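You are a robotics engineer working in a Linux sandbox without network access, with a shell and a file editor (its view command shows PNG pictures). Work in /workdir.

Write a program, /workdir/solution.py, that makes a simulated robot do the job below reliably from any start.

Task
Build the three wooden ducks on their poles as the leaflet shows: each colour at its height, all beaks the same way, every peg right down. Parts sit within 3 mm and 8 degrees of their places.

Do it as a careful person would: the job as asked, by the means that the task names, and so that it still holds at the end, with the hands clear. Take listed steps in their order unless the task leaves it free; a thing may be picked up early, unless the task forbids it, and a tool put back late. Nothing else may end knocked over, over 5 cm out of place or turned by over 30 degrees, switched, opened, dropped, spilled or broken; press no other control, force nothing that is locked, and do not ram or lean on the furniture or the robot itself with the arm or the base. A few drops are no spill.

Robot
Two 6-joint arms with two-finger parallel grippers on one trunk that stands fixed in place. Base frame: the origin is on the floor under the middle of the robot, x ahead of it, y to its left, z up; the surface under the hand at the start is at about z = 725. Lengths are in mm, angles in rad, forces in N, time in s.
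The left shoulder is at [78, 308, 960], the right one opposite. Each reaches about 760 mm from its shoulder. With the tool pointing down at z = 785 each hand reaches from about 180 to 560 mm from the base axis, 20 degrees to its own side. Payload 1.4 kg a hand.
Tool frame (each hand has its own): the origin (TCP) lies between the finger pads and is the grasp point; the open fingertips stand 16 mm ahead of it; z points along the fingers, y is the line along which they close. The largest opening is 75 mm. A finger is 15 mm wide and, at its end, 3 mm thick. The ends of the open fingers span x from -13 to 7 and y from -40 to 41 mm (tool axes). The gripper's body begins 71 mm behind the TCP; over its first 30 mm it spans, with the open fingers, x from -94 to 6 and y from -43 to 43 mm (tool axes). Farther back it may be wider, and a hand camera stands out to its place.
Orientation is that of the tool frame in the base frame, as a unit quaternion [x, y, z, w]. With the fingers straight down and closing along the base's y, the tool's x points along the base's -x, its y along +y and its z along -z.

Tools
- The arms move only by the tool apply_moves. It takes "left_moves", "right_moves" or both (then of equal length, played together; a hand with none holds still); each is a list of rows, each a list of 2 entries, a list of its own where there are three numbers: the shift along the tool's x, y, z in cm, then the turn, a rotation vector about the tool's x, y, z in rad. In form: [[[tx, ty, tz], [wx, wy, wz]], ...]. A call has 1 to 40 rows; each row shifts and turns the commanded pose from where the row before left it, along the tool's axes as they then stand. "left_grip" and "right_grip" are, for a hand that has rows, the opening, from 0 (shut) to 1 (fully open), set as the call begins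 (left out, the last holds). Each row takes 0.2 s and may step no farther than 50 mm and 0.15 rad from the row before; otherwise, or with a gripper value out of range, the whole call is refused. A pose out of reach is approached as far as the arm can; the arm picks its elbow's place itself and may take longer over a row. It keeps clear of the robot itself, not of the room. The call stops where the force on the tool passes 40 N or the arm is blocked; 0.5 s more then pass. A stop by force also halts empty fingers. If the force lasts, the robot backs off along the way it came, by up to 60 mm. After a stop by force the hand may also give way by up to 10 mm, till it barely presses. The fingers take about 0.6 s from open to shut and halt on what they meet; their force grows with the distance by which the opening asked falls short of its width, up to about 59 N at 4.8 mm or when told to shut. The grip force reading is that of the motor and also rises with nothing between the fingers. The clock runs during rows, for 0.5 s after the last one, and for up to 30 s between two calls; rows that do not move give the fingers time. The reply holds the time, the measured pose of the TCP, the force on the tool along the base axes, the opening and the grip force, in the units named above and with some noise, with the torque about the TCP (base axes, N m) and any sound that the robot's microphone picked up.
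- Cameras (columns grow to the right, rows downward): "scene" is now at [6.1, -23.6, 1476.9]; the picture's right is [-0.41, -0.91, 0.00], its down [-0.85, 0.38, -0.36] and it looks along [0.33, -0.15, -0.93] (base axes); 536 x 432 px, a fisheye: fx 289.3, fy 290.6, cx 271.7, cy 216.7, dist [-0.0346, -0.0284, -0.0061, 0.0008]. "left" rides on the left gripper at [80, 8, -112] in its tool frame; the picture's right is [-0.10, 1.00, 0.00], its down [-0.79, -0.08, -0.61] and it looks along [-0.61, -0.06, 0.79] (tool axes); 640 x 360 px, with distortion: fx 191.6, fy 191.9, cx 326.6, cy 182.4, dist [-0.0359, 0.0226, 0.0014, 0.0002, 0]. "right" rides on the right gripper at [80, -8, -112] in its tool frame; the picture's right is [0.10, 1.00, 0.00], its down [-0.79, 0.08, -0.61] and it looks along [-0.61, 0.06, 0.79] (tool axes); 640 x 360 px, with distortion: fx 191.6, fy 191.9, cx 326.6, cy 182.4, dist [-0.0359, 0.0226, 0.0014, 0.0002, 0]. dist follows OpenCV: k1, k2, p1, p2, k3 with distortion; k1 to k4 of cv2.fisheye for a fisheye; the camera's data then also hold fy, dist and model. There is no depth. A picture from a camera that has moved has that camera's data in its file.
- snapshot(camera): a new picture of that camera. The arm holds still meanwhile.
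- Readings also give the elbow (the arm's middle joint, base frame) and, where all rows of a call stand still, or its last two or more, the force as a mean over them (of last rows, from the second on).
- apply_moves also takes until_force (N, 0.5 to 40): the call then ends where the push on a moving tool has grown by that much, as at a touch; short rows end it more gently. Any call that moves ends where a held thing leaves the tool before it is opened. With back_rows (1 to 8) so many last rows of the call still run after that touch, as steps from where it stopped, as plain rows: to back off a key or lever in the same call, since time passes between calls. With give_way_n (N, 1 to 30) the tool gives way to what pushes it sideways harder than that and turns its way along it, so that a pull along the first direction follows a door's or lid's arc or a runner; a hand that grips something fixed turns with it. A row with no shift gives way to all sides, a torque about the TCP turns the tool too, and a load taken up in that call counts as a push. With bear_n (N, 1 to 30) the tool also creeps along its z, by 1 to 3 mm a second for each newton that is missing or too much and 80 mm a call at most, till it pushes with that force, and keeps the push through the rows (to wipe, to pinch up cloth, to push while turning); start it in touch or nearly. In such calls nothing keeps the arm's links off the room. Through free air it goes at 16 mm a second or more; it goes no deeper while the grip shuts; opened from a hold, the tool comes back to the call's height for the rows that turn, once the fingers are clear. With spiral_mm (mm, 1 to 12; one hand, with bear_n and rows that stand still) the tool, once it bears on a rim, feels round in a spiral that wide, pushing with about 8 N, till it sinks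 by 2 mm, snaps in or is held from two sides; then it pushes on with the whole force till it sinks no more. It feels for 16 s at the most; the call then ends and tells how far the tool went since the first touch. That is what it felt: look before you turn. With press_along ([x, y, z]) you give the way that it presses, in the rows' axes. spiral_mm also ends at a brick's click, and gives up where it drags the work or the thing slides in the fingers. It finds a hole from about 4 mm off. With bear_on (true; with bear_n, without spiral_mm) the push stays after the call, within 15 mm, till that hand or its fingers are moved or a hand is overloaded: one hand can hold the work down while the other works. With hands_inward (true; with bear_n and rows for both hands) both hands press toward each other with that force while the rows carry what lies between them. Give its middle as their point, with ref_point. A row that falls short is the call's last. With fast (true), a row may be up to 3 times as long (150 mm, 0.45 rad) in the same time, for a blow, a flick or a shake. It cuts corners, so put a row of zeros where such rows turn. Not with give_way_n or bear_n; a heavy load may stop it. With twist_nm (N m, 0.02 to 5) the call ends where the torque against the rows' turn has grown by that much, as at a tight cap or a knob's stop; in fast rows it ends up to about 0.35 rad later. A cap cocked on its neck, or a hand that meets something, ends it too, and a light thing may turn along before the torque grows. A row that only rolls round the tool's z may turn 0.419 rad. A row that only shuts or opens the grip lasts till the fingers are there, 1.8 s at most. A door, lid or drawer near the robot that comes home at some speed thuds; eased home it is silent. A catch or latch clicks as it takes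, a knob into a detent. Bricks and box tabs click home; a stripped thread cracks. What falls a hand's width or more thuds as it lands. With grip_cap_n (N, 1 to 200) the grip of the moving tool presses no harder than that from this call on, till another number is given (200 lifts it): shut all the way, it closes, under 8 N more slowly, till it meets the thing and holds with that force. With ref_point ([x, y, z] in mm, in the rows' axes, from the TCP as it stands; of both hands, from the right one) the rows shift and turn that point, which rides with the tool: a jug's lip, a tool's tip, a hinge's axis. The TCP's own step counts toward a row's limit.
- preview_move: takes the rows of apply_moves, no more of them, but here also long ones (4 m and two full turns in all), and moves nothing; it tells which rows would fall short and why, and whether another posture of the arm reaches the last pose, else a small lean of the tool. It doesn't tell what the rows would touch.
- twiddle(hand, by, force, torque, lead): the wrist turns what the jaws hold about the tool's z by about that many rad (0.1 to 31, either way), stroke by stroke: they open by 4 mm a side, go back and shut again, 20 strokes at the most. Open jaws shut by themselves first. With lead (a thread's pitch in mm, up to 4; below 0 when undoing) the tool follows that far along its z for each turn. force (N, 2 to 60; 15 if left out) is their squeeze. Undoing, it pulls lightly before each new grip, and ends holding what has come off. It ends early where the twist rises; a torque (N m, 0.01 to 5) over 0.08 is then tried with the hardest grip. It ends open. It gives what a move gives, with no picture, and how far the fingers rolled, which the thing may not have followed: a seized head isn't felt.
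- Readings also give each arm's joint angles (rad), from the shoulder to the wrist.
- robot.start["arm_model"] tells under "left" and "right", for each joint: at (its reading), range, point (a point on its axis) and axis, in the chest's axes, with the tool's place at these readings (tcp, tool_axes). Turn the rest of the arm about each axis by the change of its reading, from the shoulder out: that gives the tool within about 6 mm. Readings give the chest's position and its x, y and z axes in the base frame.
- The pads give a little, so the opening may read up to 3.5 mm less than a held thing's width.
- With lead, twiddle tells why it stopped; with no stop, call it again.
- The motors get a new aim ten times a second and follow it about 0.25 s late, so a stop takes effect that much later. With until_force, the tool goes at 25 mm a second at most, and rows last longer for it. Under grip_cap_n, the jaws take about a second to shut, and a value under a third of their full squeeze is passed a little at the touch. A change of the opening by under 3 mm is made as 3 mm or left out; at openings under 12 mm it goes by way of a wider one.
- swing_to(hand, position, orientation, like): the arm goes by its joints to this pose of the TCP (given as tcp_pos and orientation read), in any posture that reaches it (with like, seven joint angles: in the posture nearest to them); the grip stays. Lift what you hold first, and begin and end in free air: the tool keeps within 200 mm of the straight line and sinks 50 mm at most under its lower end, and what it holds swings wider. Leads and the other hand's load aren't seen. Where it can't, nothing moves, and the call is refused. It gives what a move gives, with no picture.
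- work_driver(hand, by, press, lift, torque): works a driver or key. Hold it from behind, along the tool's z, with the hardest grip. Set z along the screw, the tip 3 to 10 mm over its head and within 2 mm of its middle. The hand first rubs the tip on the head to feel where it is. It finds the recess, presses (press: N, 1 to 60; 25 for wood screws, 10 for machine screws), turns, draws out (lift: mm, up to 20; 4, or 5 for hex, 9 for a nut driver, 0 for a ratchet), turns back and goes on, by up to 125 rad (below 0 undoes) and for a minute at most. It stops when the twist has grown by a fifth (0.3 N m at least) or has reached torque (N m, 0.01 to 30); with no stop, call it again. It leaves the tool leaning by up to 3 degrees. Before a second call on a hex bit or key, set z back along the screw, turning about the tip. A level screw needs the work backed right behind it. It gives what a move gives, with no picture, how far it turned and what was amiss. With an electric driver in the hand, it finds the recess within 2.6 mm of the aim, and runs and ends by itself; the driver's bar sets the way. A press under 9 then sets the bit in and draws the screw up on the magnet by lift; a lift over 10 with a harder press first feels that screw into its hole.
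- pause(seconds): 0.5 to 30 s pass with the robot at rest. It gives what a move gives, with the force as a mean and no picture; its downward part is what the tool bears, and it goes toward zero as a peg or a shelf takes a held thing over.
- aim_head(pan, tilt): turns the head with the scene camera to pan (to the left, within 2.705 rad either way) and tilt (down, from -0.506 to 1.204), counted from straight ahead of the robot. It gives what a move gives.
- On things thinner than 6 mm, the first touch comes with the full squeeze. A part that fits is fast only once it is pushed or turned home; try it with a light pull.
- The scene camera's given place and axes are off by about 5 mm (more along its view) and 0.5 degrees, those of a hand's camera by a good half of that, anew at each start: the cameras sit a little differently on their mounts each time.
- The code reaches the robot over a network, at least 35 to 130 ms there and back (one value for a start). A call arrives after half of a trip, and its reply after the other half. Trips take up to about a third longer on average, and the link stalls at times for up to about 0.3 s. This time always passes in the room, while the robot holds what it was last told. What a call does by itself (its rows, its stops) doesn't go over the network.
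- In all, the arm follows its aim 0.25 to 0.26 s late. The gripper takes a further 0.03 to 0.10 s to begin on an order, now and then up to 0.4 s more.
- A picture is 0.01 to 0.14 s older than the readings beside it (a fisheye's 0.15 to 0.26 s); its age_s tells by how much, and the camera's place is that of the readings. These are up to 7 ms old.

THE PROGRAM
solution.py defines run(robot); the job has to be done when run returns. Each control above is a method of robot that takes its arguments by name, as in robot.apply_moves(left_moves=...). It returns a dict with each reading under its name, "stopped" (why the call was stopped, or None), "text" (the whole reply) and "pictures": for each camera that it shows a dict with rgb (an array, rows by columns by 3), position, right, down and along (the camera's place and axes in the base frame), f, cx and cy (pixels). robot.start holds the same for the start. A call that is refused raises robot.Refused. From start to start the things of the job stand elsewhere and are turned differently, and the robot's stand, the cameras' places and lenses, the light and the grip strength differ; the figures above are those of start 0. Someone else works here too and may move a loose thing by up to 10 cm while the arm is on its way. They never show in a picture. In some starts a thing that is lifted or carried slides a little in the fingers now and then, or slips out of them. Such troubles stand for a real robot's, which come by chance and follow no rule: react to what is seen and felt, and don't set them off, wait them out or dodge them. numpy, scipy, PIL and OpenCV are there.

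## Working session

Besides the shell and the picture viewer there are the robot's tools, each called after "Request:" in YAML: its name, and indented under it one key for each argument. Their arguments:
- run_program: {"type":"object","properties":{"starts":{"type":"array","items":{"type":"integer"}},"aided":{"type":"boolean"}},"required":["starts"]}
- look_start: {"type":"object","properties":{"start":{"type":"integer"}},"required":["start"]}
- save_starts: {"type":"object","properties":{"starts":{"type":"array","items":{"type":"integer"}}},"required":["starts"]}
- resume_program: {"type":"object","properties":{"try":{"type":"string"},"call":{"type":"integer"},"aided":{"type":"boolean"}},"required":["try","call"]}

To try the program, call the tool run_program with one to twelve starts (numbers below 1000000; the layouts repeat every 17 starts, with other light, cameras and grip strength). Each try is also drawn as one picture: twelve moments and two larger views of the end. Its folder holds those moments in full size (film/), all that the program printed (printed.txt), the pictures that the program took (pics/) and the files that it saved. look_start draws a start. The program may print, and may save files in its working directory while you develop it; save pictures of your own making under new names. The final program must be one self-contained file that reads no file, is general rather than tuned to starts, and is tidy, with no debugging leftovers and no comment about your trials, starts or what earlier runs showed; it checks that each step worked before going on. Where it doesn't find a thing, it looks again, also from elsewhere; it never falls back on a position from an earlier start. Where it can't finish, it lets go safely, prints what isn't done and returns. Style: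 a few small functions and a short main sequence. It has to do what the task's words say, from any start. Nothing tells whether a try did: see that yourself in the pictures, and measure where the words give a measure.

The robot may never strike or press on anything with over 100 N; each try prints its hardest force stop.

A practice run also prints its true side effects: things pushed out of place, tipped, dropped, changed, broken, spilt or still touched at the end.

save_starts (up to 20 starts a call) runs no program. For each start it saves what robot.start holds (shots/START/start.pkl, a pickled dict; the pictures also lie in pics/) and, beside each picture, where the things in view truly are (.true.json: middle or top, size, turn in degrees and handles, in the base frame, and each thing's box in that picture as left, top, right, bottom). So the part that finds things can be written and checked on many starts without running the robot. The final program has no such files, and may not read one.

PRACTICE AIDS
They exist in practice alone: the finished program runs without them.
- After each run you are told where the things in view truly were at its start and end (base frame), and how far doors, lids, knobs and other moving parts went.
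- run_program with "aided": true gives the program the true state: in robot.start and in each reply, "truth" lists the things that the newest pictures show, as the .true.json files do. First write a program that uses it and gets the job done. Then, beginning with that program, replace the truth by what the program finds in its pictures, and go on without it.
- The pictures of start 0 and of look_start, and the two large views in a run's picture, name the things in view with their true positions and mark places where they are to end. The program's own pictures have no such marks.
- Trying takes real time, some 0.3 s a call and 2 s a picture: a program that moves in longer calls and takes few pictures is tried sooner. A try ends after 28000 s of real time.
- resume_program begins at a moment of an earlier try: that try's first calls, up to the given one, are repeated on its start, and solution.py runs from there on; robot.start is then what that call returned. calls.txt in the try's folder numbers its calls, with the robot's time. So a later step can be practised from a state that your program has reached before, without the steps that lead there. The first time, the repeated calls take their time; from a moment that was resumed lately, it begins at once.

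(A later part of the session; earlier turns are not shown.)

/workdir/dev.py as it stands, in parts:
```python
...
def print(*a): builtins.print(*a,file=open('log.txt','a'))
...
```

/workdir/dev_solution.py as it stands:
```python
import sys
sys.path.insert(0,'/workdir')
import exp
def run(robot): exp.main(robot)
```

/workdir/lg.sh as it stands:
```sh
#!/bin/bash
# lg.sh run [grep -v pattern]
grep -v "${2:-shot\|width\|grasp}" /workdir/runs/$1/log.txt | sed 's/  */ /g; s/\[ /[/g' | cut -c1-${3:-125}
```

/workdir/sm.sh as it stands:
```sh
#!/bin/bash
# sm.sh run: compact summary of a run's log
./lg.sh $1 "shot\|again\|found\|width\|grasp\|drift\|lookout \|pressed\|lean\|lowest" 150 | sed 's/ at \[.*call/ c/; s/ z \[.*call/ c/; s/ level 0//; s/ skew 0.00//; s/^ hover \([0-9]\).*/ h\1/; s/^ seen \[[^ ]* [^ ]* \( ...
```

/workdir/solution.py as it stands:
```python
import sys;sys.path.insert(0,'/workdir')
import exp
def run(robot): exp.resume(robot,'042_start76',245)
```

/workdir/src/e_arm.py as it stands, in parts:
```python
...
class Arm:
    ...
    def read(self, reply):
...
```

```bash
cd /workdir; grep -n "found\|PICK" runs/036_start34/log.txt | head -14; cat > mem.py <<'EOF'
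import sys,resource
exec(open('sk.py').read())
print(resource.getrusage(0).ru_maxrss//1024,'MB')
EOF
python3 mem.py 036_start48; cat fin.py
```

```text
16:  found yellow body 0.97 [519.96 119.58 750.1 ] 1.00
17:  found head 0.89 [352.16 109.8  739.94] 0.97
18:  found blue body 0.88 [384.69 215.35 750.43] 1.00
19:  found head 0.87 [393.96  39.75 743.54] 1.00
20:  found red body 0.83 [437.83 310.66 746.37] 0.95
21:  found middle pole 0.81 [ 408.06 -334.44  797.65] 1.00
22:  found long pole 0.76 [ 407.76 -454.54  812.7 ] 1.00
23:  found head 0.76 [524.71 310.63 738.89] 0.92
25:  found neck 0.68 [ 378.54 -367.26  761.47] 1.00
26:  found short pole 0.60 [ 407.98 -394.35  782.6 ] 1.00
30:  found neck 0.71 [ 417.63 -518.12  762.93] 1.00
31:  found neck 0.56 [ 354.68 -116.07  753.52] 1.00
32:PICK short pole right cost 0.4 level 0 skew 0.00 at [-6.64  0.   58.65] z [ 0.82 -0.05 -0.57] call 40
55:PICK middle pole right cost 0.1 level 0 skew 0.00 at [-5.73  0.   61.73] z [ 0.71 -0.05 -0.7 ] call 71
036_start48 54s []
264 MB
from lib import *
for run in sorted(sum([glob.glob('runs/'+a+'*') for a in sys.argv[1:]],[])):
    n=len(glob.glob(run+'/shot*.pkl'));best=None
    for i in range(n-1,max(n-14,0),-1):
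        T=load(run[5:],i)['truth'] or []
        if any('stand' in t['name'] for t in T) and (best is None or len(T)>len(best)): best=T
    if not best: print(run,'none');continue
    s=[t for t in best if 'stand' in t['name']][0];M=inverse(shift(s['centre'])@turn(Z,np.radians(s['yaw']+90)))
    out=[]
    for hy,dz in((97.2,0),(0,60),(-97.2,30)):
        for nm,y,z in(('pole',0,50+dz/2),('body',-6,101+dz),('neck',20,127.3+dz),('head',28.3,154+dz)):
            c=[(apply(M,np.array(t['centre']))-(0,hy+y,z),t) for t in best if nm in t['name']]
            d,t=min(c,key=lambda r:np.linalg.norm(r[0])) if c else (np.ones(3)*99,None)
            out.append('-' if np.linalg.norm(d)>12 else '%d,%d,%d%s'%(*np.round(d),'t%d'%t['tilt'] if t['tilt']%180 else ''))
        out.append('|')
    print(run[5:].ljust(12),' '.join(out))
```

```bash
cd /workdir; cat feas.py; grep -h -B12 "^TO [0-3] cost.* 92[0-9]\.[0-9]*\]" runs/03[3-9]*/log.txt runs/04[0-2]*/log.txt | grep "^TO [0-3] cost.* 92[0-9]\.[0-9]*\]" | cut -c1-100
```

```text
# how much of the bench's front a lying part can be picked from
from lib import *
def scene(sx,sy,level):
    b,_=load_state('035_start1',82)
    for a in b.arms: a.errors[:]=0
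    off=(inverse(b.felt.where())@b.stand.where())[:3,3]
    b.stand.pose=shift(sx,sy,734);b.felt.pose=shift(sx-round(off[0]),sy-round(off[1]),734)
    for p in b.parts: p.pose=p.parent=p.seat=p.ghost=None
    for k in range(3*level):
        n,base,seat=b.open_seats()[0];p=[p for p in b.lost() if p.name==n][0];p.parent,p.pose,p.seat=base,seat,seat
    return b
if __name__=='__main__':
  FLIP=turn(X,np.pi);rng=np.random.default_rng(1)
  for sx,sy in [(610,35),(610,-115),(460,35)]:
    for level,rests in ((1,dict(up=[UPRIGHT],side=[ON_LEFT,ON_RIGHT])),(2,dict(side=[ON_LEFT])),(3,dict(up=[UPRIGHT],side=[ON_LEFT,ON_RIGHT],flip=[FLIP]))):
        if str(level) not in sys.argv[1]: continue
        b=scene(sx,sy,level);n,base,seat=b.open_seats()[2];kind=[p for p in b.lost() if p.name==n][0].kind
        t0=time.time();ob=b.obstacles();plan=Plan(b.arms,kind,base.where()@seat,b.obstacles(under=base))
        for _ in range(3): plan.extend(free_rests(kind,b.felt.where(),plan.obstacles,rng))
        t1=time.time()-t0
        for name,R in rests.items():
            N=250;xy=rng.uniform((-135,-390,0),(10,390,0),(N,3))
            P=kind.lowered(b.felt.where()@shift(xy)@turn(Z,rng.uniform(-np.pi,np.pi,N))@np.array(R)[rng.integers(len(R),size=N)]@shift(-kind.shape.centre),734)
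            balls=shape_balls(kind.shape,np.eye(4));g=ob.gaps(apply(P,balls[:,:3]),balls[:,3])[1];P,xy,g=P[g>5],xy[g>5],g[g>5]
            c=np.min([plan.pick_costs(a,P,ob,slice(None)).min((1,2)) for a in b.arms],0);bad=~np.isfinite(c);keep=plan.held;plan.held={a:np.minimum(h,9) for a,h in keep.items()}
            c2=np.min([plan.pick_costs(a,P,ob,slice(None)).min((1,2)) for a in b.arms],0);plan.held=keep;n0=bad.sum();bad=~np.isfinite(c2)
            print(sx,sy,n,name,'bad %d any %d/%d'%(n0,bad.sum(),len(c)),'by x',[f'{bad[m].mean():.2f}' for m in (xy[:,0]<-90,(xy[:,0]>=-90)&(xy[:,0]<-40),xy[:,0]>=-40)],'far from things %.2f'%bad[g>=29].mean(),'med %.1f'%np.median(c) ,'t %.0f'%t1,flush=True)
TO 3 cost 0.2 [514.94 -96.01 922.94] z [ 0.72  0.02 -0.69] call 445
TO 0 cost 1.7 [ 520.72 -193.62  928.32] z [ 0.65  0.   -0.76] call 639
TO 0 cost 1.7 [ 520.52 -193.54  928.92] z [ 0.5   0.02 -0.86] call 685
TO 3 cost 1.7 [559.97  53.5  922.85] z [ 0.63  0.44 -0.64] call 400
TO 0 cost 1.8 [561.73 -43.79 928.91] z [ 0.79  0.02 -0.62] call 511
TO 1 cost 0.3 [556.64 -93.93 922.69] z [ 0.86 -0.44 -0.24] call 501
TO 0 cost 2.0 [ 556.53 -192.88  928.98] z [ 0.54  0.02 -0.84] call 737
TO 3 cost 0.2 [602.45 -87.12 923.05] z [ 0.74  0.41 -0.54] call 403
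TO 0 cost 1.9 [ 601.39 -185.86  928.34] z [ 0.61 -0.   -0.79] call 561
TO 3 cost 0.4 [467.62  59.3  922.76] z [ 0.63  0.36 -0.69] call 416
TO 0 cost 0.7 [465.6  -38.81 928.88] z [ 0.    0.77 -0.64] call 509
TO 0 cost 0.2 [598.52  49.21 922.78] z [ 0.72  0.4  -0.56] call 467
TO 0 cost 1.9 [599.98 -49.01 929.16] z [ 0.75  0.03 -0.66] call 593
TO 3 cost 0.3 [510.94 -93.89 923.05] z [ 0.64 -0.03 -0.77] call 359
TO 0 cost 2.2 [ 510.59 -191.61  929.09] z [ 0.01  0.66 -0.75] call 450
TO 3 cost 0.2 [518.56 -94.43 922.84] z [ 0.54  0.15 -0.83] call 442
TO 0 cost 2.5 [ 517.15 -192.11  929.02] z [ 0.    0.65 -0.76] call 563
TO 2 cost 0.3 [563.13 -47.59 923.03] z [ 0.77  0.47 -0.42] call 509
TO 0 cost 2.1 [ 563.7  -145.2   928.72] z [ 0.53 -0.01 -0.85] call 630
TO 3 cost 0.1 [516.15   3.7  922.92] z [ 0.72  0.02 -0.7 ] call 346
TO 0 cost 1.0 [516.07 -93.68 929.15] z [-0.01  0.78 -0.62] call 437
TO 0 cost 0.1 [560.13  51.94 922.91] z [ 0.82  0.05 -0.57] call 490
TO 0 cost 1.8 [559.53 -46.07 929.02] z [ 0.76  0.   -0.65] call 553
TO 1 cost 0.4 [517.59   5.99 922.89] z [ 0.69  0.16 -0.71] call 352
TO 0 cost 1.1 [515.19 -91.79 928.85] z [-0.02  0.78 -0.62] call 441
TO 0 cost 1.1 [521.16  14.94 928.76] z [-0.03 -0.76 -0.65] call 509
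TO 3 cost 0.2 [516.64  10.5  923.04] z [ 0.71 -0.   -0.7 ] call 333
TO 0 cost 1.7 [515.92 -88.8  928.79] z [ 0.84  0.03 -0.54] call 438
```

```bash
cd /workdir; grep -H "^END" runs/03[5-6]*/log.txt runs/042*/log.txt | cut -c1-140; free -m; ./sm.sh 042_start74 150 | tail -40
```

```text
runs/035_start1/log.txt:END calls 247 shots 90 real 724 time 656.4 cpu 196 MB 451
runs/035_start12/log.txt:END calls 730 shots 296 real 1893 time 1811.8 cpu 441 MB 453
runs/035_start2/log.txt:END calls 599 shots 257 real 1428 time 1453.8 cpu 291 MB 454
runs/035_start3/log.txt:END calls 826 shots 345 real 2033 time 1964.2 cpu 428 MB 457
runs/035_start4/log.txt:END calls 650 shots 271 real 1509 time 1541.4 cpu 290 MB 451
runs/035_start5/log.txt:END calls 621 shots 274 real 1349 time 1410.3 cpu 242 MB 454
runs/035_start8/log.txt:END calls 501 shots 222 real 1246 time 1181.4 cpu 217 MB 452
runs/036_start1/log.txt:END calls 2123 shots 944 real 5848 time 6049.1 cpu 1936 MB 755
runs/036_start12/log.txt:END calls 557 shots 239 real 1793 time 1413.3 cpu 362 MB 451
runs/036_start34/log.txt:END calls 719 shots 310 real 2259 time 1886.2 cpu 494 MB 450
runs/036_start41/log.txt:END calls 721 shots 310 real 2043 time 1741.1 cpu 398 MB 502
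runs/036_start43/log.txt:END calls 523 shots 222 real 1541 time 1244.8 cpu 252 MB 454
runs/036_start44/log.txt:END calls 1340 shots 584 real 4974 time 4395.4 cpu 1929 MB 933
runs/036_start45/log.txt:END calls 648 shots 275 real 1803 time 1541.7 cpu 307 MB 457
runs/036_start48/log.txt:END calls 505 shots 215 real 1491 time 1189.6 cpu 271 MB 455
runs/036_start49/log.txt:END calls 526 shots 233 real 1594 time 1239.7 cpu 274 MB 457
runs/042_start74/log.txt:END calls 614 shots 253 real 2546 time 1724.4 cpu 326 MB 428
runs/042_start76/log.txt:END calls 589 shots 253 real 2486 time 1683.3 cpu 360 MB 420
               total        used        free      shared  buff/cache   available
Mem:            3984         376        3488          13         374        3608
Swap:              0           0           0
 roll neck -24 1.37 -> 1.86
P short pole left cost 0.4 c 34 TO 3 0.0 h1 s s s S-1.09 h0 s s s S-0.92 h1 s s s S-1.3 h4 s s s S-0.7 h3 s s s S-1.4 h4 s s s S0.4
  MISHAP the short pole does not go in call 134 TO 3 0.8 h0 S-9.88 OK0.85
P middle pole left cost 0.1 c 162 TO 3 0.1 h4 s S-10.96 OK0.78
P long pole left cost 0.2 c 200 TO 0 0.0 h3 s s s S-3.43 S-11.95 OK0.84
P red body left cost 0.8 c 238
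  MISHAP the red body is not where it was call 241 LOST red bodyDEV left [-7.84 -30.62 45.84 -26.33 -14.27 -12.2 ]DEV left [4.69 -31.42 48.34 -27.88 9
P red body left cost 0.9 c 252 TO 0 0.8 h2 s S-11.5 OK0.82
P blue body right cost 1.2 c 284 TO 0 0.7 h1 S-9.39 OK0.83
P yellow body left cost 0.9 c 315 TO 0 0.7DEV left [1.95 -44.42 72.35 -33.63 -9.22 0.59] h7 s s s S1.11 h7 S-10.8 OK0.78
P neck left cost 0.2 c 365 TO 3 0.2 h1 S-9.04 OK0.61
P neck right cost 0.9 c 396 TO 3 0.7 h1 S-8.77 OK0.78
P neck right cost 2.0 c 427 TO 4 0.3 h6 S-9.26 OK0.76
P head left cost 1.1 c 465 TO 0 0.0 h3 S-8.65 OK0.79
P head left cost 1.7 c 498 TO 0 1.1DEV left [7.35 -41.31 61.87 -32.03 8.41 3.99] h7 S-9.03 OK0.78
P head left cost 2.4 level 1 c 533 TO 78 2.6DEV left [0.43 -33.91 53.74 -36.29 1.11 -13.86]
P head left cost 0.8 c 556 TO 0 0.0DEV right [-0.07 -30.38 40.74 -22.15 9.03 11.96] h1 S-9.43 OK0.93DEV left [-5.07 -45.3 69.8 -35.12 7.63 -15.4 ] ins
```

```bash
cd /workdir; cp dev_solution.py solution.py; du -sh runs; df -h /workdir | tail -1
```

```text
13G	runs
/dev/vda        252G   15G   67G  18% /
```

Request:
run_program:
  starts: [99,91,92,94,95,96,98,100]
  aided: true

```text
start 99: the program ran to its end; ended at 2312 s after 933 calls; force stops 0; side effects: none; picture: runs/044_start99/film.png
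truly, at the start (base frame, mm): short pole middle [450.0, -245.0, 783.0], turned -90.0 degrees; red duck body middle [379.0, 313.0, 736.0], turned 95.0 degrees; duck neck middle [460.0, -133.0, 762.0], turned 88.0 degrees; duck head middle [559.0, 302.0, 743.0], turned 114.0 degrees; long pole middle [450.0, -305.0, 813.0], turned -90.0 degrees; yellow duck body middle [428.0, 138.0, 750.0], turned -135.0 degrees; duck neck middle [395.0, -322.0, 753.0], turned -141.0 degrees; duck head middle [582.0, 386.0, 743.0], turned -91.0 degrees; middle pole middle [450.0, -185.0, 798.0], turned -90.0 degrees; blue duck body middle [406.0, 426.0, 750.0], turned 124.0 degrees; duck neck middle [568.0, -231.0, 762.0], turned -113.0 degrees; duck head middle [574.0, 458.0, 734.0], turned 7.0 degrees; walnut stand middle [560.0, 35.0, 749.0], turned -90.0 degrees; duck kit board middle [550.0, 35.0, 736.0], turned -90.0 degrees
truly, at the end (base frame, mm): short pole middle [560.0, 131.0, 799.0], turned -90.0 degrees; red duck body middle [560.0, 125.0, 850.0], turned -90.0 degrees; duck neck middle [560.0, 151.0, 876.0], turned -180.0 degrees; duck head middle [560.0, -33.0, 933.0], turned -90.0 degrees; long pole middle [560.0, 35.0, 829.0], turned -90.0 degrees; yellow duck body middle [560.0, 28.0, 910.0], turned -90.0 degrees; duck neck middle [559.0, 54.0, 936.0], turned -90.0 degrees; duck head middle [560.0, 161.0, 903.0], turned -90.0 degrees; middle pole middle [560.0, -62.0, 814.0], turned -90.0 degrees; blue duck body middle [560.0, -69.0, 880.0], turned -90.0 degrees; duck neck middle [560.0, -43.0, 906.0], turned -90.0 degrees; duck head middle [560.0, 64.0, 963.0], turned -90.0 degrees
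truly, parts that move: ginger sweet carton back flap turns from 0 (shut) to 108 (open) degrees: 106 at the start, 106 to 106 on the way, 106 at the end; ginger sweet carton left flap turns from 0 (shut) to 108 (open) degrees: 100 at the start, 100 to 100 on the way, 100 at the end; ginger sweet carton right flap turns from 0 (shut) to 108 (open) degrees: 98 at the start, 98 to 98 on the way, 98 at the end
Trying again: the right arm did not get there: stopped in row 21 (right hand): the held thing left the tool; the commanded pose is now the measured one
Trying again: the head is not where it was

start 91: the program ran to its end; ended at 1581 s after 632 calls; force stops 0; side effects: none; picture: runs/044_start91/film.png
truly, at the start (base frame, mm): short pole middle [400.0, -195.0, 783.0], turned -90.0 degrees; red duck body middle [387.0, 464.0, 750.0], turned 104.0 degrees; duck neck middle [397.0, -24.0, 762.0], turned 81.0 degrees; duck head middle [504.0, 416.0, 743.0], turned -97.0 degrees; long pole middle [400.0, -255.0, 813.0], turned -90.0 degrees; yellow duck body middle [519.0, 313.0, 750.0], turned 29.0 degrees; duck neck middle [327.0, -177.0, 732.0], turned -84.0 degrees; duck head middle [391.0, 267.0, 743.0], turned 23.0 degrees; middle pole middle [400.0, -135.0, 798.0], turned -90.0 degrees; blue duck body middle [338.0, 186.0, 746.0], turned -119.0 degrees; duck neck middle [479.0, -323.0, 762.0], turned 81.0 degrees; duck head middle [441.0, 508.0, 739.0], turned -76.0 degrees; walnut stand middle [510.0, 85.0, 749.0], turned -90.0 degrees; duck kit board middle [500.0, 85.0, 736.0], turned -90.0 degrees
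truly, at the end (base frame, mm): short pole middle [507.0, 182.0, 799.0], turned -90.0 degrees; red duck body middle [507.0, 176.0, 850.0], turned -90.0 degrees; duck neck middle [508.0, 202.0, 876.0], turned 90.0 degrees; duck head middle [508.0, 211.0, 903.0], turned -90.0 degrees; long pole middle [509.0, 85.0, 829.0], turned 3.0 degrees; yellow duck body middle [509.0, 79.0, 910.0], turned -87.0 degrees; duck head middle [511.0, 18.0, 933.0], turned -90.0 degrees; middle pole middle [510.0, -12.0, 814.0], turned -89.0 degrees; blue duck body middle [511.0, -18.0, 880.0], turned -90.0 degrees; duck neck middle [511.0, 8.0, 906.0], turned 90.0 degrees; duck head middle [507.0, 114.0, 963.0], turned -87.0 degrees
truly, parts that move: ginger sweet carton back flap turns from 0 (shut) to 108 (open) degrees: 106 at the start, 106 to 106 on the way, 106 at the end; ginger sweet carton left flap turns from 0 (shut) to 108 (open) degrees: 100 at the start, 100 to 100 on the way, 100 at the end
Trying again: the head has moved
Trying again: the head has moved
Trying again: the head has moved
Trying again: the head has moved

start 92: the program ran to its end; ended at 2194 s after 835 calls; force stops 0; side effects: none; picture: runs/044_start92/film.png
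truly, at the start (base frame, mm): short pole middle [450.0, -345.0, 783.0], turned -90.0 degrees; red duck body middle [421.0, 280.0, 750.0], turned -123.0 degrees; duck neck middle [377.0, -218.0, 732.0], turned -85.0 degrees; duck head middle [456.0, 110.0, 743.0], turned -107.0 degrees; long pole middle [450.0, -405.0, 813.0], turned -90.0 degrees; yellow duck body middle [560.0, 169.0, 750.0], turned -90.0 degrees; duck neck middle [554.0, -314.0, 762.0], turned -95.0 degrees; duck head middle [441.0, 193.0, 743.0], turned -150.0 degrees; middle pole middle [450.0, -285.0, 798.0], turned -90.0 degrees; blue duck body middle [413.0, 11.0, 750.0], turned 119.0 degrees; duck neck middle [546.0, -482.0, 753.0], turned 36.0 degrees; duck head middle [436.0, 361.0, 737.0], turned -138.0 degrees
truly, at the end (base frame, mm): short pole middle [560.0, 32.0, 799.0], turned -90.0 degrees; red duck body middle [560.0, 25.0, 850.0], turned -90.0 degrees; duck neck middle [560.0, -46.0, 936.0], turned -90.0 degrees; duck head middle [560.0, 61.0, 903.0], turned -91.0 degrees; long pole middle [560.0, -65.0, 829.0], turned 0.0 degrees; yellow duck body middle [560.0, -72.0, 910.0], turned -90.0 degrees; duck neck middle [559.0, -143.0, 906.0], turned -91.0 degrees; duck head middle [560.0, -36.0, 963.0], turned -91.0 degrees; middle pole middle [559.0, -163.0, 814.0], turned -90.0 degrees; blue duck body middle [559.0, -169.0, 880.0], turned -90.0 degrees; duck neck middle [560.0, 51.0, 876.0], turned 90.0 degrees; duck head middle [559.0, -133.0, 933.0], turned -90.0 degrees
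truly, parts that move: ginger sweet carton back flap turns from 0 (shut) to 108 (open) degrees: 106 at the start, 106 to 106 on the way, 106 at the end; ginger sweet carton left flap turns from 0 (shut) to 108 (open) degrees: 100 at the start, 100 to 100 on the way, 100 at the end
Trying again: the right arm did not get there: it fell short
Trying again: the neck has slid in the fingers, or its seat has moved
Trying again: the head has moved
Trying again: the head is not where it was

start 94: the program ran to its end; ended at 1621 s after 635 calls; force stops 0; side effects: none; picture: runs/044_start94/film.png
truly, at the start (base frame, mm): short pole middle [400.0, -295.0, 783.0], turned -90.0 degrees; red duck body middle [484.0, 197.0, 750.0], turned -22.0 degrees; duck neck middle [372.0, -70.0, 762.0], turned -87.0 degrees; duck head middle [502.0, 256.0, 743.0], turned 146.0 degrees; long pole middle [400.0, -355.0, 813.0], turned -90.0 degrees; yellow duck body middle [524.0, 389.0, 750.0], turned -76.0 degrees; duck neck middle [561.0, -382.0, 762.0], turned 81.0 degrees; duck head middle [378.0, 399.0, 743.0], turned 80.0 degrees; middle pole middle [400.0, -235.0, 798.0], turned -90.0 degrees; blue duck body middle [342.0, -7.0, 746.0], turned -173.0 degrees; duck neck middle [594.0, -271.0, 762.0], turned 7.0 degrees; duck head middle [331.0, 172.0, 734.0], turned -14.0 degrees; walnut stand middle [510.0, -15.0, 749.0], turned -90.0 degrees; duck kit board middle [500.0, -15.0, 736.0], turned -90.0 degrees
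truly, at the end (base frame, mm): short pole middle [510.0, 82.0, 799.0], turned -90.0 degrees; red duck body middle [510.0, 75.0, 850.0], turned -90.0 degrees; duck neck middle [510.0, 101.0, 876.0], turned 0.0 degrees; duck head middle [510.0, -82.0, 933.0], turned -91.0 degrees; long pole middle [510.0, -15.0, 829.0], turned -91.0 degrees; yellow duck body middle [510.0, -22.0, 910.0], turned -91.0 degrees; duck neck middle [511.0, 5.0, 936.0], turned 89.0 degrees; duck head middle [510.0, 111.0, 903.0], turned -89.0 degrees; middle pole middle [510.0, -112.0, 814.0], turned -90.0 degrees; blue duck body middle [510.0, -118.0, 880.0], turned -91.0 degrees; duck neck middle [510.0, -92.0, 906.0], turned 89.0 degrees; duck head middle [511.0, 14.0, 963.0], turned -91.0 degrees
truly, parts that move: ginger sweet carton back flap turns from 0 (shut) to 108 (open) degrees: 106 at the start, 106 to 106 on the way, 106 at the end; ginger sweet carton left flap turns from 0 (shut) to 108 (open) degrees: 100 at the start, 100 to 100 on the way, 100 at the end; ginger sweet carton right flap turns from 0 (shut) to 108 (open) degrees: 98 at the start, 98 to 98 on the way, 98 at the end

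start 95: the program ran to its end; ended at 2291 s after 905 calls; force stops 0; side effects: none; picture: runs/044_start95/film.png
truly, at the start (base frame, mm): short pole middle [500.0, -345.0, 783.0], turned -90.0 degrees; red duck body middle [482.0, -16.0, 750.0], turned 84.0 degrees; duck neck middle [476.0, -145.0, 762.0], turned 152.0 degrees; duck head middle [449.0, 240.0, 741.0], turned 166.0 degrees; long pole middle [500.0, -405.0, 813.0], turned -90.0 degrees; yellow duck body middle [532.0, 317.0, 750.0], turned 93.0 degrees; duck neck middle [468.0, -376.0, 762.0], turned -168.0 degrees; duck head middle [432.0, 111.0, 737.0], turned 12.0 degrees; middle pole middle [500.0, -285.0, 798.0], turned -90.0 degrees; blue duck body middle [550.0, 146.0, 750.0], turned 129.0 degrees; duck neck middle [588.0, -445.0, 762.0], turned 25.0 degrees; duck head middle [625.0, 109.0, 743.0], turned 10.0 degrees; walnut stand middle [610.0, -65.0, 749.0], turned -90.0 degrees; duck kit board middle [600.0, -65.0, 736.0], turned -90.0 degrees
truly, at the end (base frame, mm): short pole middle [609.0, 32.0, 799.0], turned -91.0 degrees; red duck body middle [608.0, 25.0, 850.0], turned -92.0 degrees; duck neck middle [610.0, 52.0, 876.0], turned 178.0 degrees; duck head middle [610.0, 61.0, 903.0], turned -92.0 degrees; long pole middle [609.0, -66.0, 829.0], turned -90.0 degrees; yellow duck body middle [609.0, -72.0, 910.0], turned -90.0 degrees; duck neck middle [610.0, -143.0, 906.0], turned -180.0 degrees; duck head middle [610.0, -133.0, 933.0], turned -91.0 degrees; middle pole middle [610.0, -163.0, 814.0], turned -89.0 degrees; blue duck body middle [610.0, -169.0, 880.0], turned -89.0 degrees; duck neck middle [609.0, -46.0, 936.0], turned 0.0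 degrees; duck head middle [610.0, -36.0, 963.0], turned -90.0 degrees
truly, parts that move: ginger sweet carton back flap turns from 0 (shut) to 108 (open) degrees: 106 at the start, 106 to 106 on the way, 106 at the end; ginger sweet carton left flap turns from 0 (shut) to 108 (open) degrees: 100 at the start, 100 to 100 on the way, 100 at the end
Trying again: the red body is not where it was
Trying again: the head has slid in the fingers
Trying again: the head has slid in the fingers

start 96: the program ran to its end; ended at 1458 s after 603 calls; force stops 0; side effects: none; picture: runs/044_start96/film.png
truly, at the start (base frame, mm): short pole middle [450.0, -245.0, 783.0], turned -90.0 degrees; red duck body middle [445.0, 298.0, 750.0], turned -175.0 degrees; duck neck middle [423.0, -95.0, 762.0], turned -26.0 degrees; duck head middle [417.0, 198.0, 743.0], turned -105.0 degrees; long pole middle [450.0, -305.0, 813.0], turned -90.0 degrees; yellow duck body middle [525.0, 229.0, 750.0], turned -27.0 degrees; duck neck middle [579.0, -300.0, 762.0], turned 66.0 degrees; duck head middle [525.0, 455.0, 739.0], turned 52.0 degrees; middle pole middle [450.0, -185.0, 798.0], turned -90.0 degrees; blue duck body middle [397.0, 46.0, 749.0], turned 55.0 degrees; duck neck middle [495.0, -275.0, 762.0], turned 77.0 degrees; duck head middle [459.0, 347.0, 743.0], turned -31.0 degrees; walnut stand middle [560.0, 35.0, 749.0], turned -90.0 degrees; duck kit board middle [550.0, 35.0, 736.0], turned -90.0 degrees
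truly, at the end (base frame, mm): short pole middle [560.0, 131.0, 799.0], turned -90.0 degrees; red duck body middle [560.0, 125.0, 850.0], turned -91.0 degrees; duck neck middle [560.0, 151.0, 876.0], turned -1.0 degrees; duck head middle [561.0, 161.0, 903.0], turned -91.0 degrees; long pole middle [559.0, 34.0, 829.0], turned -90.0 degrees; yellow duck body middle [559.0, 28.0, 910.0], turned -90.0 degrees; duck neck middle [560.0, -43.0, 906.0], turned 87.0 degrees; duck head middle [560.0, 64.0, 963.0], turned -91.0 degrees; middle pole middle [559.0, -63.0, 814.0], turned -91.0 degrees; blue duck body middle [559.0, -69.0, 880.0], turned -92.0 degrees; duck neck middle [559.0, 54.0, 936.0], turned 89.0 degrees; duck head middle [561.0, -33.0, 933.0], turned -93.0 degrees
truly, parts that move: ginger sweet carton back flap turns from 0 (shut) to 108 (open) degrees: 106 at the start, 106 to 106 on the way, 106 at the end; ginger sweet carton left flap turns from 0 (shut) to 108 (open) degrees: 100 at the start, 100 to 100 on the way, 100 at the end

start 98: the program ran to its end; ended at 1281 s after 510 calls; force stops 0; side effects: none; picture: runs/044_start98/film.png
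truly, at the start (base frame, mm): short pole middle [450.0, -245.0, 783.0], turned -90.0 degrees; red duck body middle [500.0, 269.0, 750.0], turned -90.0 degrees; duck neck middle [469.0, -95.0, 762.0], turned -143.0 degrees; duck head middle [517.0, 439.0, 743.0], turned -171.0 degrees; long pole middle [450.0, -305.0, 813.0], turned -90.0 degrees; yellow duck body middle [560.0, 269.0, 750.0], turned -90.0 degrees; duck neck middle [562.0, -269.0, 762.0], turned 6.0 degrees; duck head middle [449.0, 394.0, 743.0], turned -23.0 degrees; middle pole middle [450.0, -185.0, 798.0], turned -90.0 degrees; blue duck body middle [414.0, 137.0, 750.0], turned -81.0 degrees; duck head middle [442.0, 317.0, 743.0], turned -136.0 degrees; walnut stand middle [560.0, 35.0, 749.0], turned -90.0 degrees; duck kit board middle [550.0, 35.0, 736.0], turned -90.0 degrees
truly, at the end (base frame, mm): short pole middle [560.0, 132.0, 799.0], turned -90.0 degrees; red duck body middle [560.0, 125.0, 850.0], turned -90.0 degrees; duck neck middle [559.0, 152.0, 876.0], turned -90.0 degrees; duck head middle [559.0, 64.0, 963.0], turned -89.0 degrees; long pole middle [560.0, 35.0, 829.0], turned -90.0 degrees; yellow duck body middle [560.0, 28.0, 910.0], turned -90.0 degrees; duck neck middle [560.0, -43.0, 906.0], turned 0.0 degrees; duck head middle [560.0, -33.0, 933.0], turned -90.0 degrees; middle pole middle [560.0, -62.0, 814.0], turned -90.0 degrees; blue duck body middle [560.0, -69.0, 880.0], turned -90.0 degrees; duck neck middle [559.0, 54.0, 936.0], turned 1.0 degrees; duck head middle [559.0, 161.0, 903.0], turned -91.0 degrees
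truly, parts that move: ginger sweet carton back flap turns from 0 (shut) to 108 (open) degrees: 106 at the start, 106 to 106 on the way, 106 at the end; ginger sweet carton left flap turns from 0 (shut) to 108 (open) degrees: 100 at the start, 100 to 100 on the way, 100 at the end

start 100: the program ran to its end; ended at 1380 s after 564 calls; force stops 0; side effects: none; picture: runs/044_start100/film.png
truly, at the start (base frame, mm): short pole middle [400.0, -295.0, 783.0], turned -90.0 degrees; red duck body middle [372.0, 70.0, 750.0], turned 65.0 degrees; duck neck middle [346.0, -153.0, 753.0], turned -133.0 degrees; duck head middle [413.0, 175.0, 743.0], turned 165.0 degrees; long pole middle [400.0, -355.0, 813.0], turned -90.0 degrees; yellow duck body middle [473.0, 263.0, 750.0], turned 40.0 degrees; duck neck middle [345.0, -330.0, 753.0], turned 86.0 degrees; duck head middle [371.0, 380.0, 743.0], turned -74.0 degrees; middle pole middle [400.0, -235.0, 798.0], turned -90.0 degrees; blue duck body middle [345.0, 248.0, 749.0], turned 8.0 degrees; duck neck middle [493.0, -409.0, 762.0], turned 74.0 degrees; duck head middle [486.0, 378.0, 743.0], turned 176.0 degrees; duck kit board middle [500.0, -15.0, 736.0], turned -90.0 degrees; walnut stand middle [510.0, -15.0, 749.0], turned -90.0 degrees
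truly, at the end (base frame, mm): short pole middle [510.0, 81.0, 799.0], turned -90.0 degrees; red duck body middle [510.0, 75.0, 850.0], turned -91.0 degrees; duck neck middle [510.0, 101.0, 876.0], turned -91.0 degrees; duck head middle [509.0, -83.0, 933.0], turned -90.0 degrees; long pole middle [510.0, -16.0, 829.0], turned -90.0 degrees; yellow duck body middle [509.0, -22.0, 910.0], turned -90.0 degrees; duck neck middle [509.0, 4.0, 936.0], turned 179.0 degrees; duck head middle [511.0, 111.0, 903.0], turned -92.0 degrees; middle pole middle [509.0, -113.0, 814.0], turned -90.0 degrees; blue duck body middle [509.0, -119.0, 880.0], turned -90.0 degrees; duck neck middle [509.0, -93.0, 906.0], turned 180.0 degrees; duck head middle [510.0, 13.0, 963.0], turned -91.0 degrees
truly, parts that move: ginger sweet carton back flap turns from 0 (shut) to 108 (open) degrees: 106 at the start, 106 to 106 on the way, 106 at the end; ginger sweet carton left flap turns from 0 (shut) to 108 (open) degrees: 100 at the start, 100 to 100 on the way, 100 at the end
Trying again: the blue body has slid in the fingers, or its seat has moved
```

```bash
cd /workdir; python3 fin.py 044; grep -H "^END" runs/044*/log.txt | cut -c1-140; for s in 99 91 92 95; do echo == $s; ./sm.sh 044_start$s 170 | grep -v "^ *roll\|found" | tail -28; done
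```

```text
044_start100 1,-1,0 1,-1,0 1,-1,0 2,0,0 | 1,-1,0 0,-1,0 0,-1,0 1,0,0 | 0,-1,0 0,-1,0 0,-1,0 0,1,0 |
044_start91  0,0,0 0,0,0 1,0,0 1,0,0 | 0,0,0 0,0,0 -2,0,0 -1,1,0 | -1,0,0 0,0,0 1,0,0 1,2,0 |
044_start92  0,0,0 0,-1,0 0,-1,0 0,0,0 | 0,0,0 0,-1,0 0,-1,0 0,1,0 | -1,-1,0 -1,-1,0 -1,-1,0 -1,1,0 |
044_start94  0,0,0 0,-1,0 0,-1,0 0,0,0 | 0,0,0 0,-1,0 1,0,0 1,1,0 | 0,0,0 0,0,0 0,0,0 0,2,0 |
044_start95  0,0,0 -1,-1,0 1,0,0 1,0,0 | 0,-1,0 0,-1,0 0,-1,0 1,1,0 | 1,-1,0 1,-1,0 1,-1,0 1,1,0 |
044_start96  0,-1,0 0,-1,0 0,-1,0 1,0,0 | -1,-1,0 -1,-1,0 -1,-1,0 0,1,0 | -1,-1,0 -1,-1,0 0,-1,0 1,1,0 |
044_start98  0,0,0 0,-1,0 -1,0,0 -1,0,0 | 0,0,0 0,-1,0 -1,-1,0 -1,1,0 | 0,0,0 0,-1,0 0,-1,0 0,1,0 |
044_start99  0,-1,0 0,-1,0 0,-1,0 0,0,0 | 0,0,0 0,-1,0 -1,-1,0 0,1,0 | 0,0,0 0,-1,0 0,-1,0 0,1,0 |
runs/044_start100/log.txt:END calls 564 shots 245 real 1846 time 1379.8 cpu 340 MB 257
runs/044_start91/log.txt:END calls 632 shots 278 real 1949 time 1580.7 cpu 348 MB 269
runs/044_start92/log.txt:END calls 833 shots 348 real 2454 time 2194.1 cpu 547 MB 330
runs/044_start94/log.txt:END calls 635 shots 268 real 2117 time 1621.3 cpu 463 MB 312
runs/044_start95/log.txt:END calls 905 shots 385 real 2601 time 2291.1 cpu 589 MB 258
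runs/044_start96/log.txt:END calls 603 shots 262 real 2003 time 1457.8 cpu 384 MB 257
runs/044_start98/log.txt:END calls 510 shots 219 real 1733 time 1280.6 cpu 314 MB 273
runs/044_start99/log.txt:END calls 933 shots 395 real 2622 time 2311.8 cpu 574 MB 427
== 99
P red body right cost 0.7 c 225 TO 5 3.5
P red body right cost 1.4 c 248 TO 0 0.4 h0 S-11.43 OK0.87
P blue body left cost 2.9 level 1 c 279 TO 93 4.4
P blue body left cost 2.9 level 1 c 304 TO 118 4.4
P blue body left cost 3.3 level 1 c 326 TO 6 3.0
P blue body left cost 0.5 c 348 TO 3 2.1
P blue body right cost 0.8 c 370 TO 0 0.2STOP apply_moves stopped in row 21 (right hand): the held thing left the tool the commanded pose is now the measured oneTEXT 382 
  MISHAP the right arm did not get there: stopped in row 21 (right hand): the held thing left the tool the commanded pose is now the measured one call  LOST blue body
P blue body left cost 4.8 level 2 c 396 TO 11 2.7
P blue body left cost 0.6 c 419 TO 0 0.4 h4 S-10.9 OK0.86
P yellow body left cost 2.9 level 1 c 456 TO 133 4.3
P yellow body left cost 3.1 level 1 c 480 TO 11 2.9
P yellow body right cost 0.7 c 504 TO 105 5.3
P yellow body left cost 2.2 level 1 c 528 TO 3 2.1
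P yellow body right cost 0.7 c 551 TO 69 3.0
P yellow body left cost 1.0 c 574 TO 0 0.6 h1 S-9.62 OK0.82
P neck left cost 0.1 c 606 TO 0 0.3 h1 S-9.21 OK0.87
P neck right cost 1.1 c 637 TO 0 0.6 h3 S-8.92 OK0.76
P neck right cost 0.5 c 672 TO 0 0.3 h4 s s s S1.03 h5 S-7.13 OK0.58
P head left cost 1.7 c 723 TO 0 0.2 h0 S-8.03 OK0.83
P head left cost 4.7 level 2 c 755 TO 13 4.6
P head right cost 3.0 level 1 c 780
  MISHAP the head is not where it was call 783 LOST head
P head right cost 3.0 level 1 c 795 TO 9 4.6
P head left cost 2.9 level 1 c 818 TO 0 1.9 h1 S-8.12 OK0.85
P head left cost 3.5 level 1 c 849 TO 43 2.2
P head left cost 0.7 c 880 TO 0 0.0 h3 S-9.2 OK0.91 inspect [0.71 -1.05 0.68 1.09 -0. -0.02] inspect [0.1 -0.25 1.31 0.08 0.22 -0.04] inspect [-0.72 -1.24 0.85 1.74 -0.11

== 91
P short pole left cost 0.4 c 34 TO 3 0.0 h3 s s s S-1.24 h2 s s s S-3.03 S-11.67 OK0.84
P middle pole left cost 0.1 c 89 TO 3 0.0 h1 s S-11.44 OK0.77
P long pole left cost 0.2 c 121 roll long pole -6 1.27 -> 1.45 TO 0 0.0 h2 s s S-11.7 OK0.72
P red body left cost 0.7 c 160 TO 0 0.7 h0 s S-9.41 OK0.70
P blue body right cost 1.3 c 191 TO 0 0.8 h1 s S-6.54 S-10.47 OK0.84
P yellow body left cost 0.9 c 227 TO 0 0.7 h0 S-10.14 OK0.68
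P yellow body left cost 2.5 c 262 TO 0 2.5 h2 S-10.15 OK0.88
P yellow body left cost 2.6 level 1 c 300 TO 0 2.7 h0 S-10.47 OK0.83
P neck left cost 0.2 c 329 TO 3 0.3DEV right [-7.81 -29.73 47.09 -14.06 -8.43 -11.86] h0 S-9.34 OK0.76
P neck right cost 0.9 c 359 TO 3 0.7 h2 S-9. OK0.79
P neck right cost 2.1 c 393 TO 4 0.3 h0 s s s S-9.51 OK0.78
P head left cost 0.8 c 426 TO 0 0.0 h1 S-9.31 OK0.73
P head left cost 0.8 c 457 TO 0 0.7 h3 S-7.35 OK0.84
P head left cost 2.3 level 1 c 492 TO 163 2.2
P head left cost 1.1 c 517DEV left [-26.1 2.63 7.36 -24.61 -20.85 -44.81] TO 0 0.7 h3 s S-9.76 OK0.82
P head left cost 2.1 c 559
  MISHAP the head has moved call 561
P head left cost 2.0 c 562
  MISHAP the head has moved call 564
P head right cost 2.1 c 565
  MISHAP the head has moved call 568
P head left cost 1.9 c 569
  MISHAP the head has moved call 572
P head right cost 2.8 level 1 c 573 TO 0 2.0 h3 S-9.43 OK0.80 inspect [-0.99 -1.48 -0.23 3.92 -0.02 -1.97] inspect [-0.76 1.04 0.7 2.03 0.15 1.51] inspect [0.59 -1.03 0.8

== 92
P red body left cost 3.1 level 1 c 168 TO 6 3.7
P red body right cost 0.8 c 191 TO 8 1.8
P red body right cost 0.4 c 213 TO 0 0.2TEXT 229 right hand out of reach, approached as far as the arm can: row 4 (row 4: the arm would meet the other arm short by 11.0 m
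  MISHAP the right arm did not get there: it fell short call 229 TO 0 1.7 NO LOOKOUT h0 S-10.91 OK0.95
P blue body left cost 3.5 level 1 c 249 TO 6 3.0DEV left [18.83 13.26 -2.81 -59.49 10.48 51.68]
P blue body left cost 0.6 c 273 TO 0 0.1 h0 S-10.94 OK0.83
P yellow body left cost 2.7 level 1 c 305DEV left [1.68 -40.53 21.87 -18.2 -24.95 2.52] TO 26 3.1DEV left [11.4 -4.02 3.12 -59.26 -4.51 39.01]DEV left [3.67 -41.34 40.39 
P yellow body left cost 0.6 c 331 TO 8 2.0
P yellow body left cost 0.7 c 355 TO 8 1.9
P yellow body right cost 0.7 c 379 TO 0 0.6DEV left [-3.32 -50.31 43.9 -38.28 -2.66 27.8 ] h1 S-11.34 OK0.85
P neck right cost 0.3 c 410DEV left [-18.72 -6.59 43.44 -37.85 -43.25 -27.77] roll neck -12 1.46 -> 1.67 TO 0 0.4DEV right [0.68 -49.17 61.69 -15.52 8.85 13.48]DEV left [
P neck right cost 1.4 c 445DEV left [-15.32 -0.93 47.55 -27.6 -37.67 -26.69] TO 3 0.7 h1 S-9.54 OK0.77
P neck right cost 11.5 level 6 c 476DEV left [-16.95 -0.8 50.09 -30.23 -30.53 -16.13]
P neck left cost 3.7 level 1 c 499DEV left [4.53 -40.49 -4.47 -4.34 -1.85 6.35] roll neck -21 1.65 -> 1.90 TO 4 0.6 roll neck -27 2.14 -> 2.80
  MISHAP the neck has slid in the fingers, or its seat has moved call 525 TO 0 0.3DEV right [-24.22 -4.42 42.65 -23.38 -23.74 -10.67]DEV right [-6.22 -40.13 42.55 -9.8 8.
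P head left cost 0.9 c 547 TO 0 0.0DEV left [10.91 -45.47 32.64 -21.62 7.02 19.08] h2 S-8.61 OK0.87
P head right cost 4.3 level 2 c 583 TO 3 4.3DEV right [-2.14 -10.94 47.69 -42.42 -5.04 18.1 ]DEV right [5.98 -40.86 45.63 -32.12 -11.05 6.74]
P head right cost 10.1 level 4 c 608 TO 68 11.5
P head right cost 4.5 level 2 c 631DEV left [-18.79 -0.78 42.27 -27.1 -38.18 -13.59]
  MISHAP the head has moved call 638
P head left cost 5.2 level 2 c 640DEV right [-31.71 -16.69 54.09 -25.45 -11.36 -16.11] TO 288 4.9
P head right cost 2.8 level 1 c 667DEV left [-20.97 -5.27 41.84 -20.34 -44.21 -27.97]
  MISHAP the head is not where it was call 671DEV left [8.35 -40.97 11.73 -11.31 -9.64 13.88] LOST head
P head left cost 5.8 level 2 c 684DEV left [5.91 -43.15 17.28 -12.19 -20.83 5.29] TO 237 5.3DEV left [9.39 -41.39 5.65 -1.69 -5.97 15.65]DEV right [-2.27 -38.96 43.21 -17
P head right cost 4.8 level 2 skew 0.26 c 709 TO 0 1.7DEV right [1.4 -48.79 54.16 -6.24 13.85 17.38] h5 S-9.37 OK0.81
P head right cost 2.5 level 1 c 750 TO 143 2.5DEV right [2.92 -38.42 44.75 -38.9 20.43 18.63]DEV left [4.76 -42.53 7.89 -7.71 -4.39 16.92]
P head right cost 1.2 c 776 TO 0 0.0DEV right [3.54 -20.26 41.68 -15.78 17.82 14.86]DEV left [-4.7 -49.9 32.54 -40.81 -11.17 26.23] h4 S-9.13 OK0.84DEV right [5.05 -64.82

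== 95
P red body left cost 3.1 level 2 c 166
  MISHAP the red body is not where it was call 168 LOST red body
P red body right cost 6.8 level 3 c 182 TO 28 4.5
P red body left cost 5.5 level 2 skew 0.26 c 204 TO 1 3.7
P red body right cost 1.6 c 233DEV right [4. -38.51 54.14 -20.22 -5.08 7.18] TO 7 5.4
P red body left cost 3.4 level 1 c 261 TO 18 2.9
P red body right cost 2.5 level 1 c 283 TO 0 1.2 h2 S-11.06 OK0.86
P blue body left cost 4.0 level 1 c 319 TO 31 3.5
P blue body left cost 1.1 c 346 TO 3 1.6
P blue body left cost 0.2 c 376 TO 0 0.1 h0 S-10.76 OK0.84
P yellow body left cost 2.3 level 1 c 406 TO 188 3.8
P yellow body left cost 3.0 level 1 c 429 TO 168 4.5
P yellow body left cost 3.1 level 1 c 453 TO 51 2.7
P yellow body left cost 0.7 c 475 TO 0 0.5 h0 S-11.04 OK0.80
P neck left cost 0.2 c 506 TO 0 0.1 h2 s S-8.21 OK0.87
P neck right cost 1.2 c 541 TO 3 0.9 h0 S-9.3 OK0.85
P neck right cost 1.0 c 571 TO 3 0.0 h1 s S-6.06 S-7.46 OK0.65
P head left cost 3.5 level 1 c 607 TO 33 3.1
  MISHAP the head has slid in the fingers call 620 TO 380 5.7
  MISHAP the head has slid in the fingers call 623 TO 213 5.4DEV right [4.55 -36.26 42.78 -3.48 12.58 2.03]
P head left cost 2.6 level 1 c 637 TO 33 2.5
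P head left cost 1.2 c 664 TO 0 0.0 h5 S-9.37 OK0.77
P head right cost 4.7 level 2 c 700 TO 272 4.4
P head right cost 3.0 level 1 c 728 TO 0 1.4 h1 s S-9.43 OK0.84
P head left cost 5.6 level 2 c 760 TO 248 2.8
P head right cost 1.3 c 787 TO 0 0.5 h1 S-8.15 OK0.55
P head left cost 2.8 level 1 skew -0.26 c 823 TO 0 1.7 h1 S-9.2 OK0.60 inspect [0.6 -0.88 1.87 -1.26 0.22 -2.97] inspect [-0.84 -0.77 0.61 2.32 -1.29 2.3 ]DEV right [5.04
```

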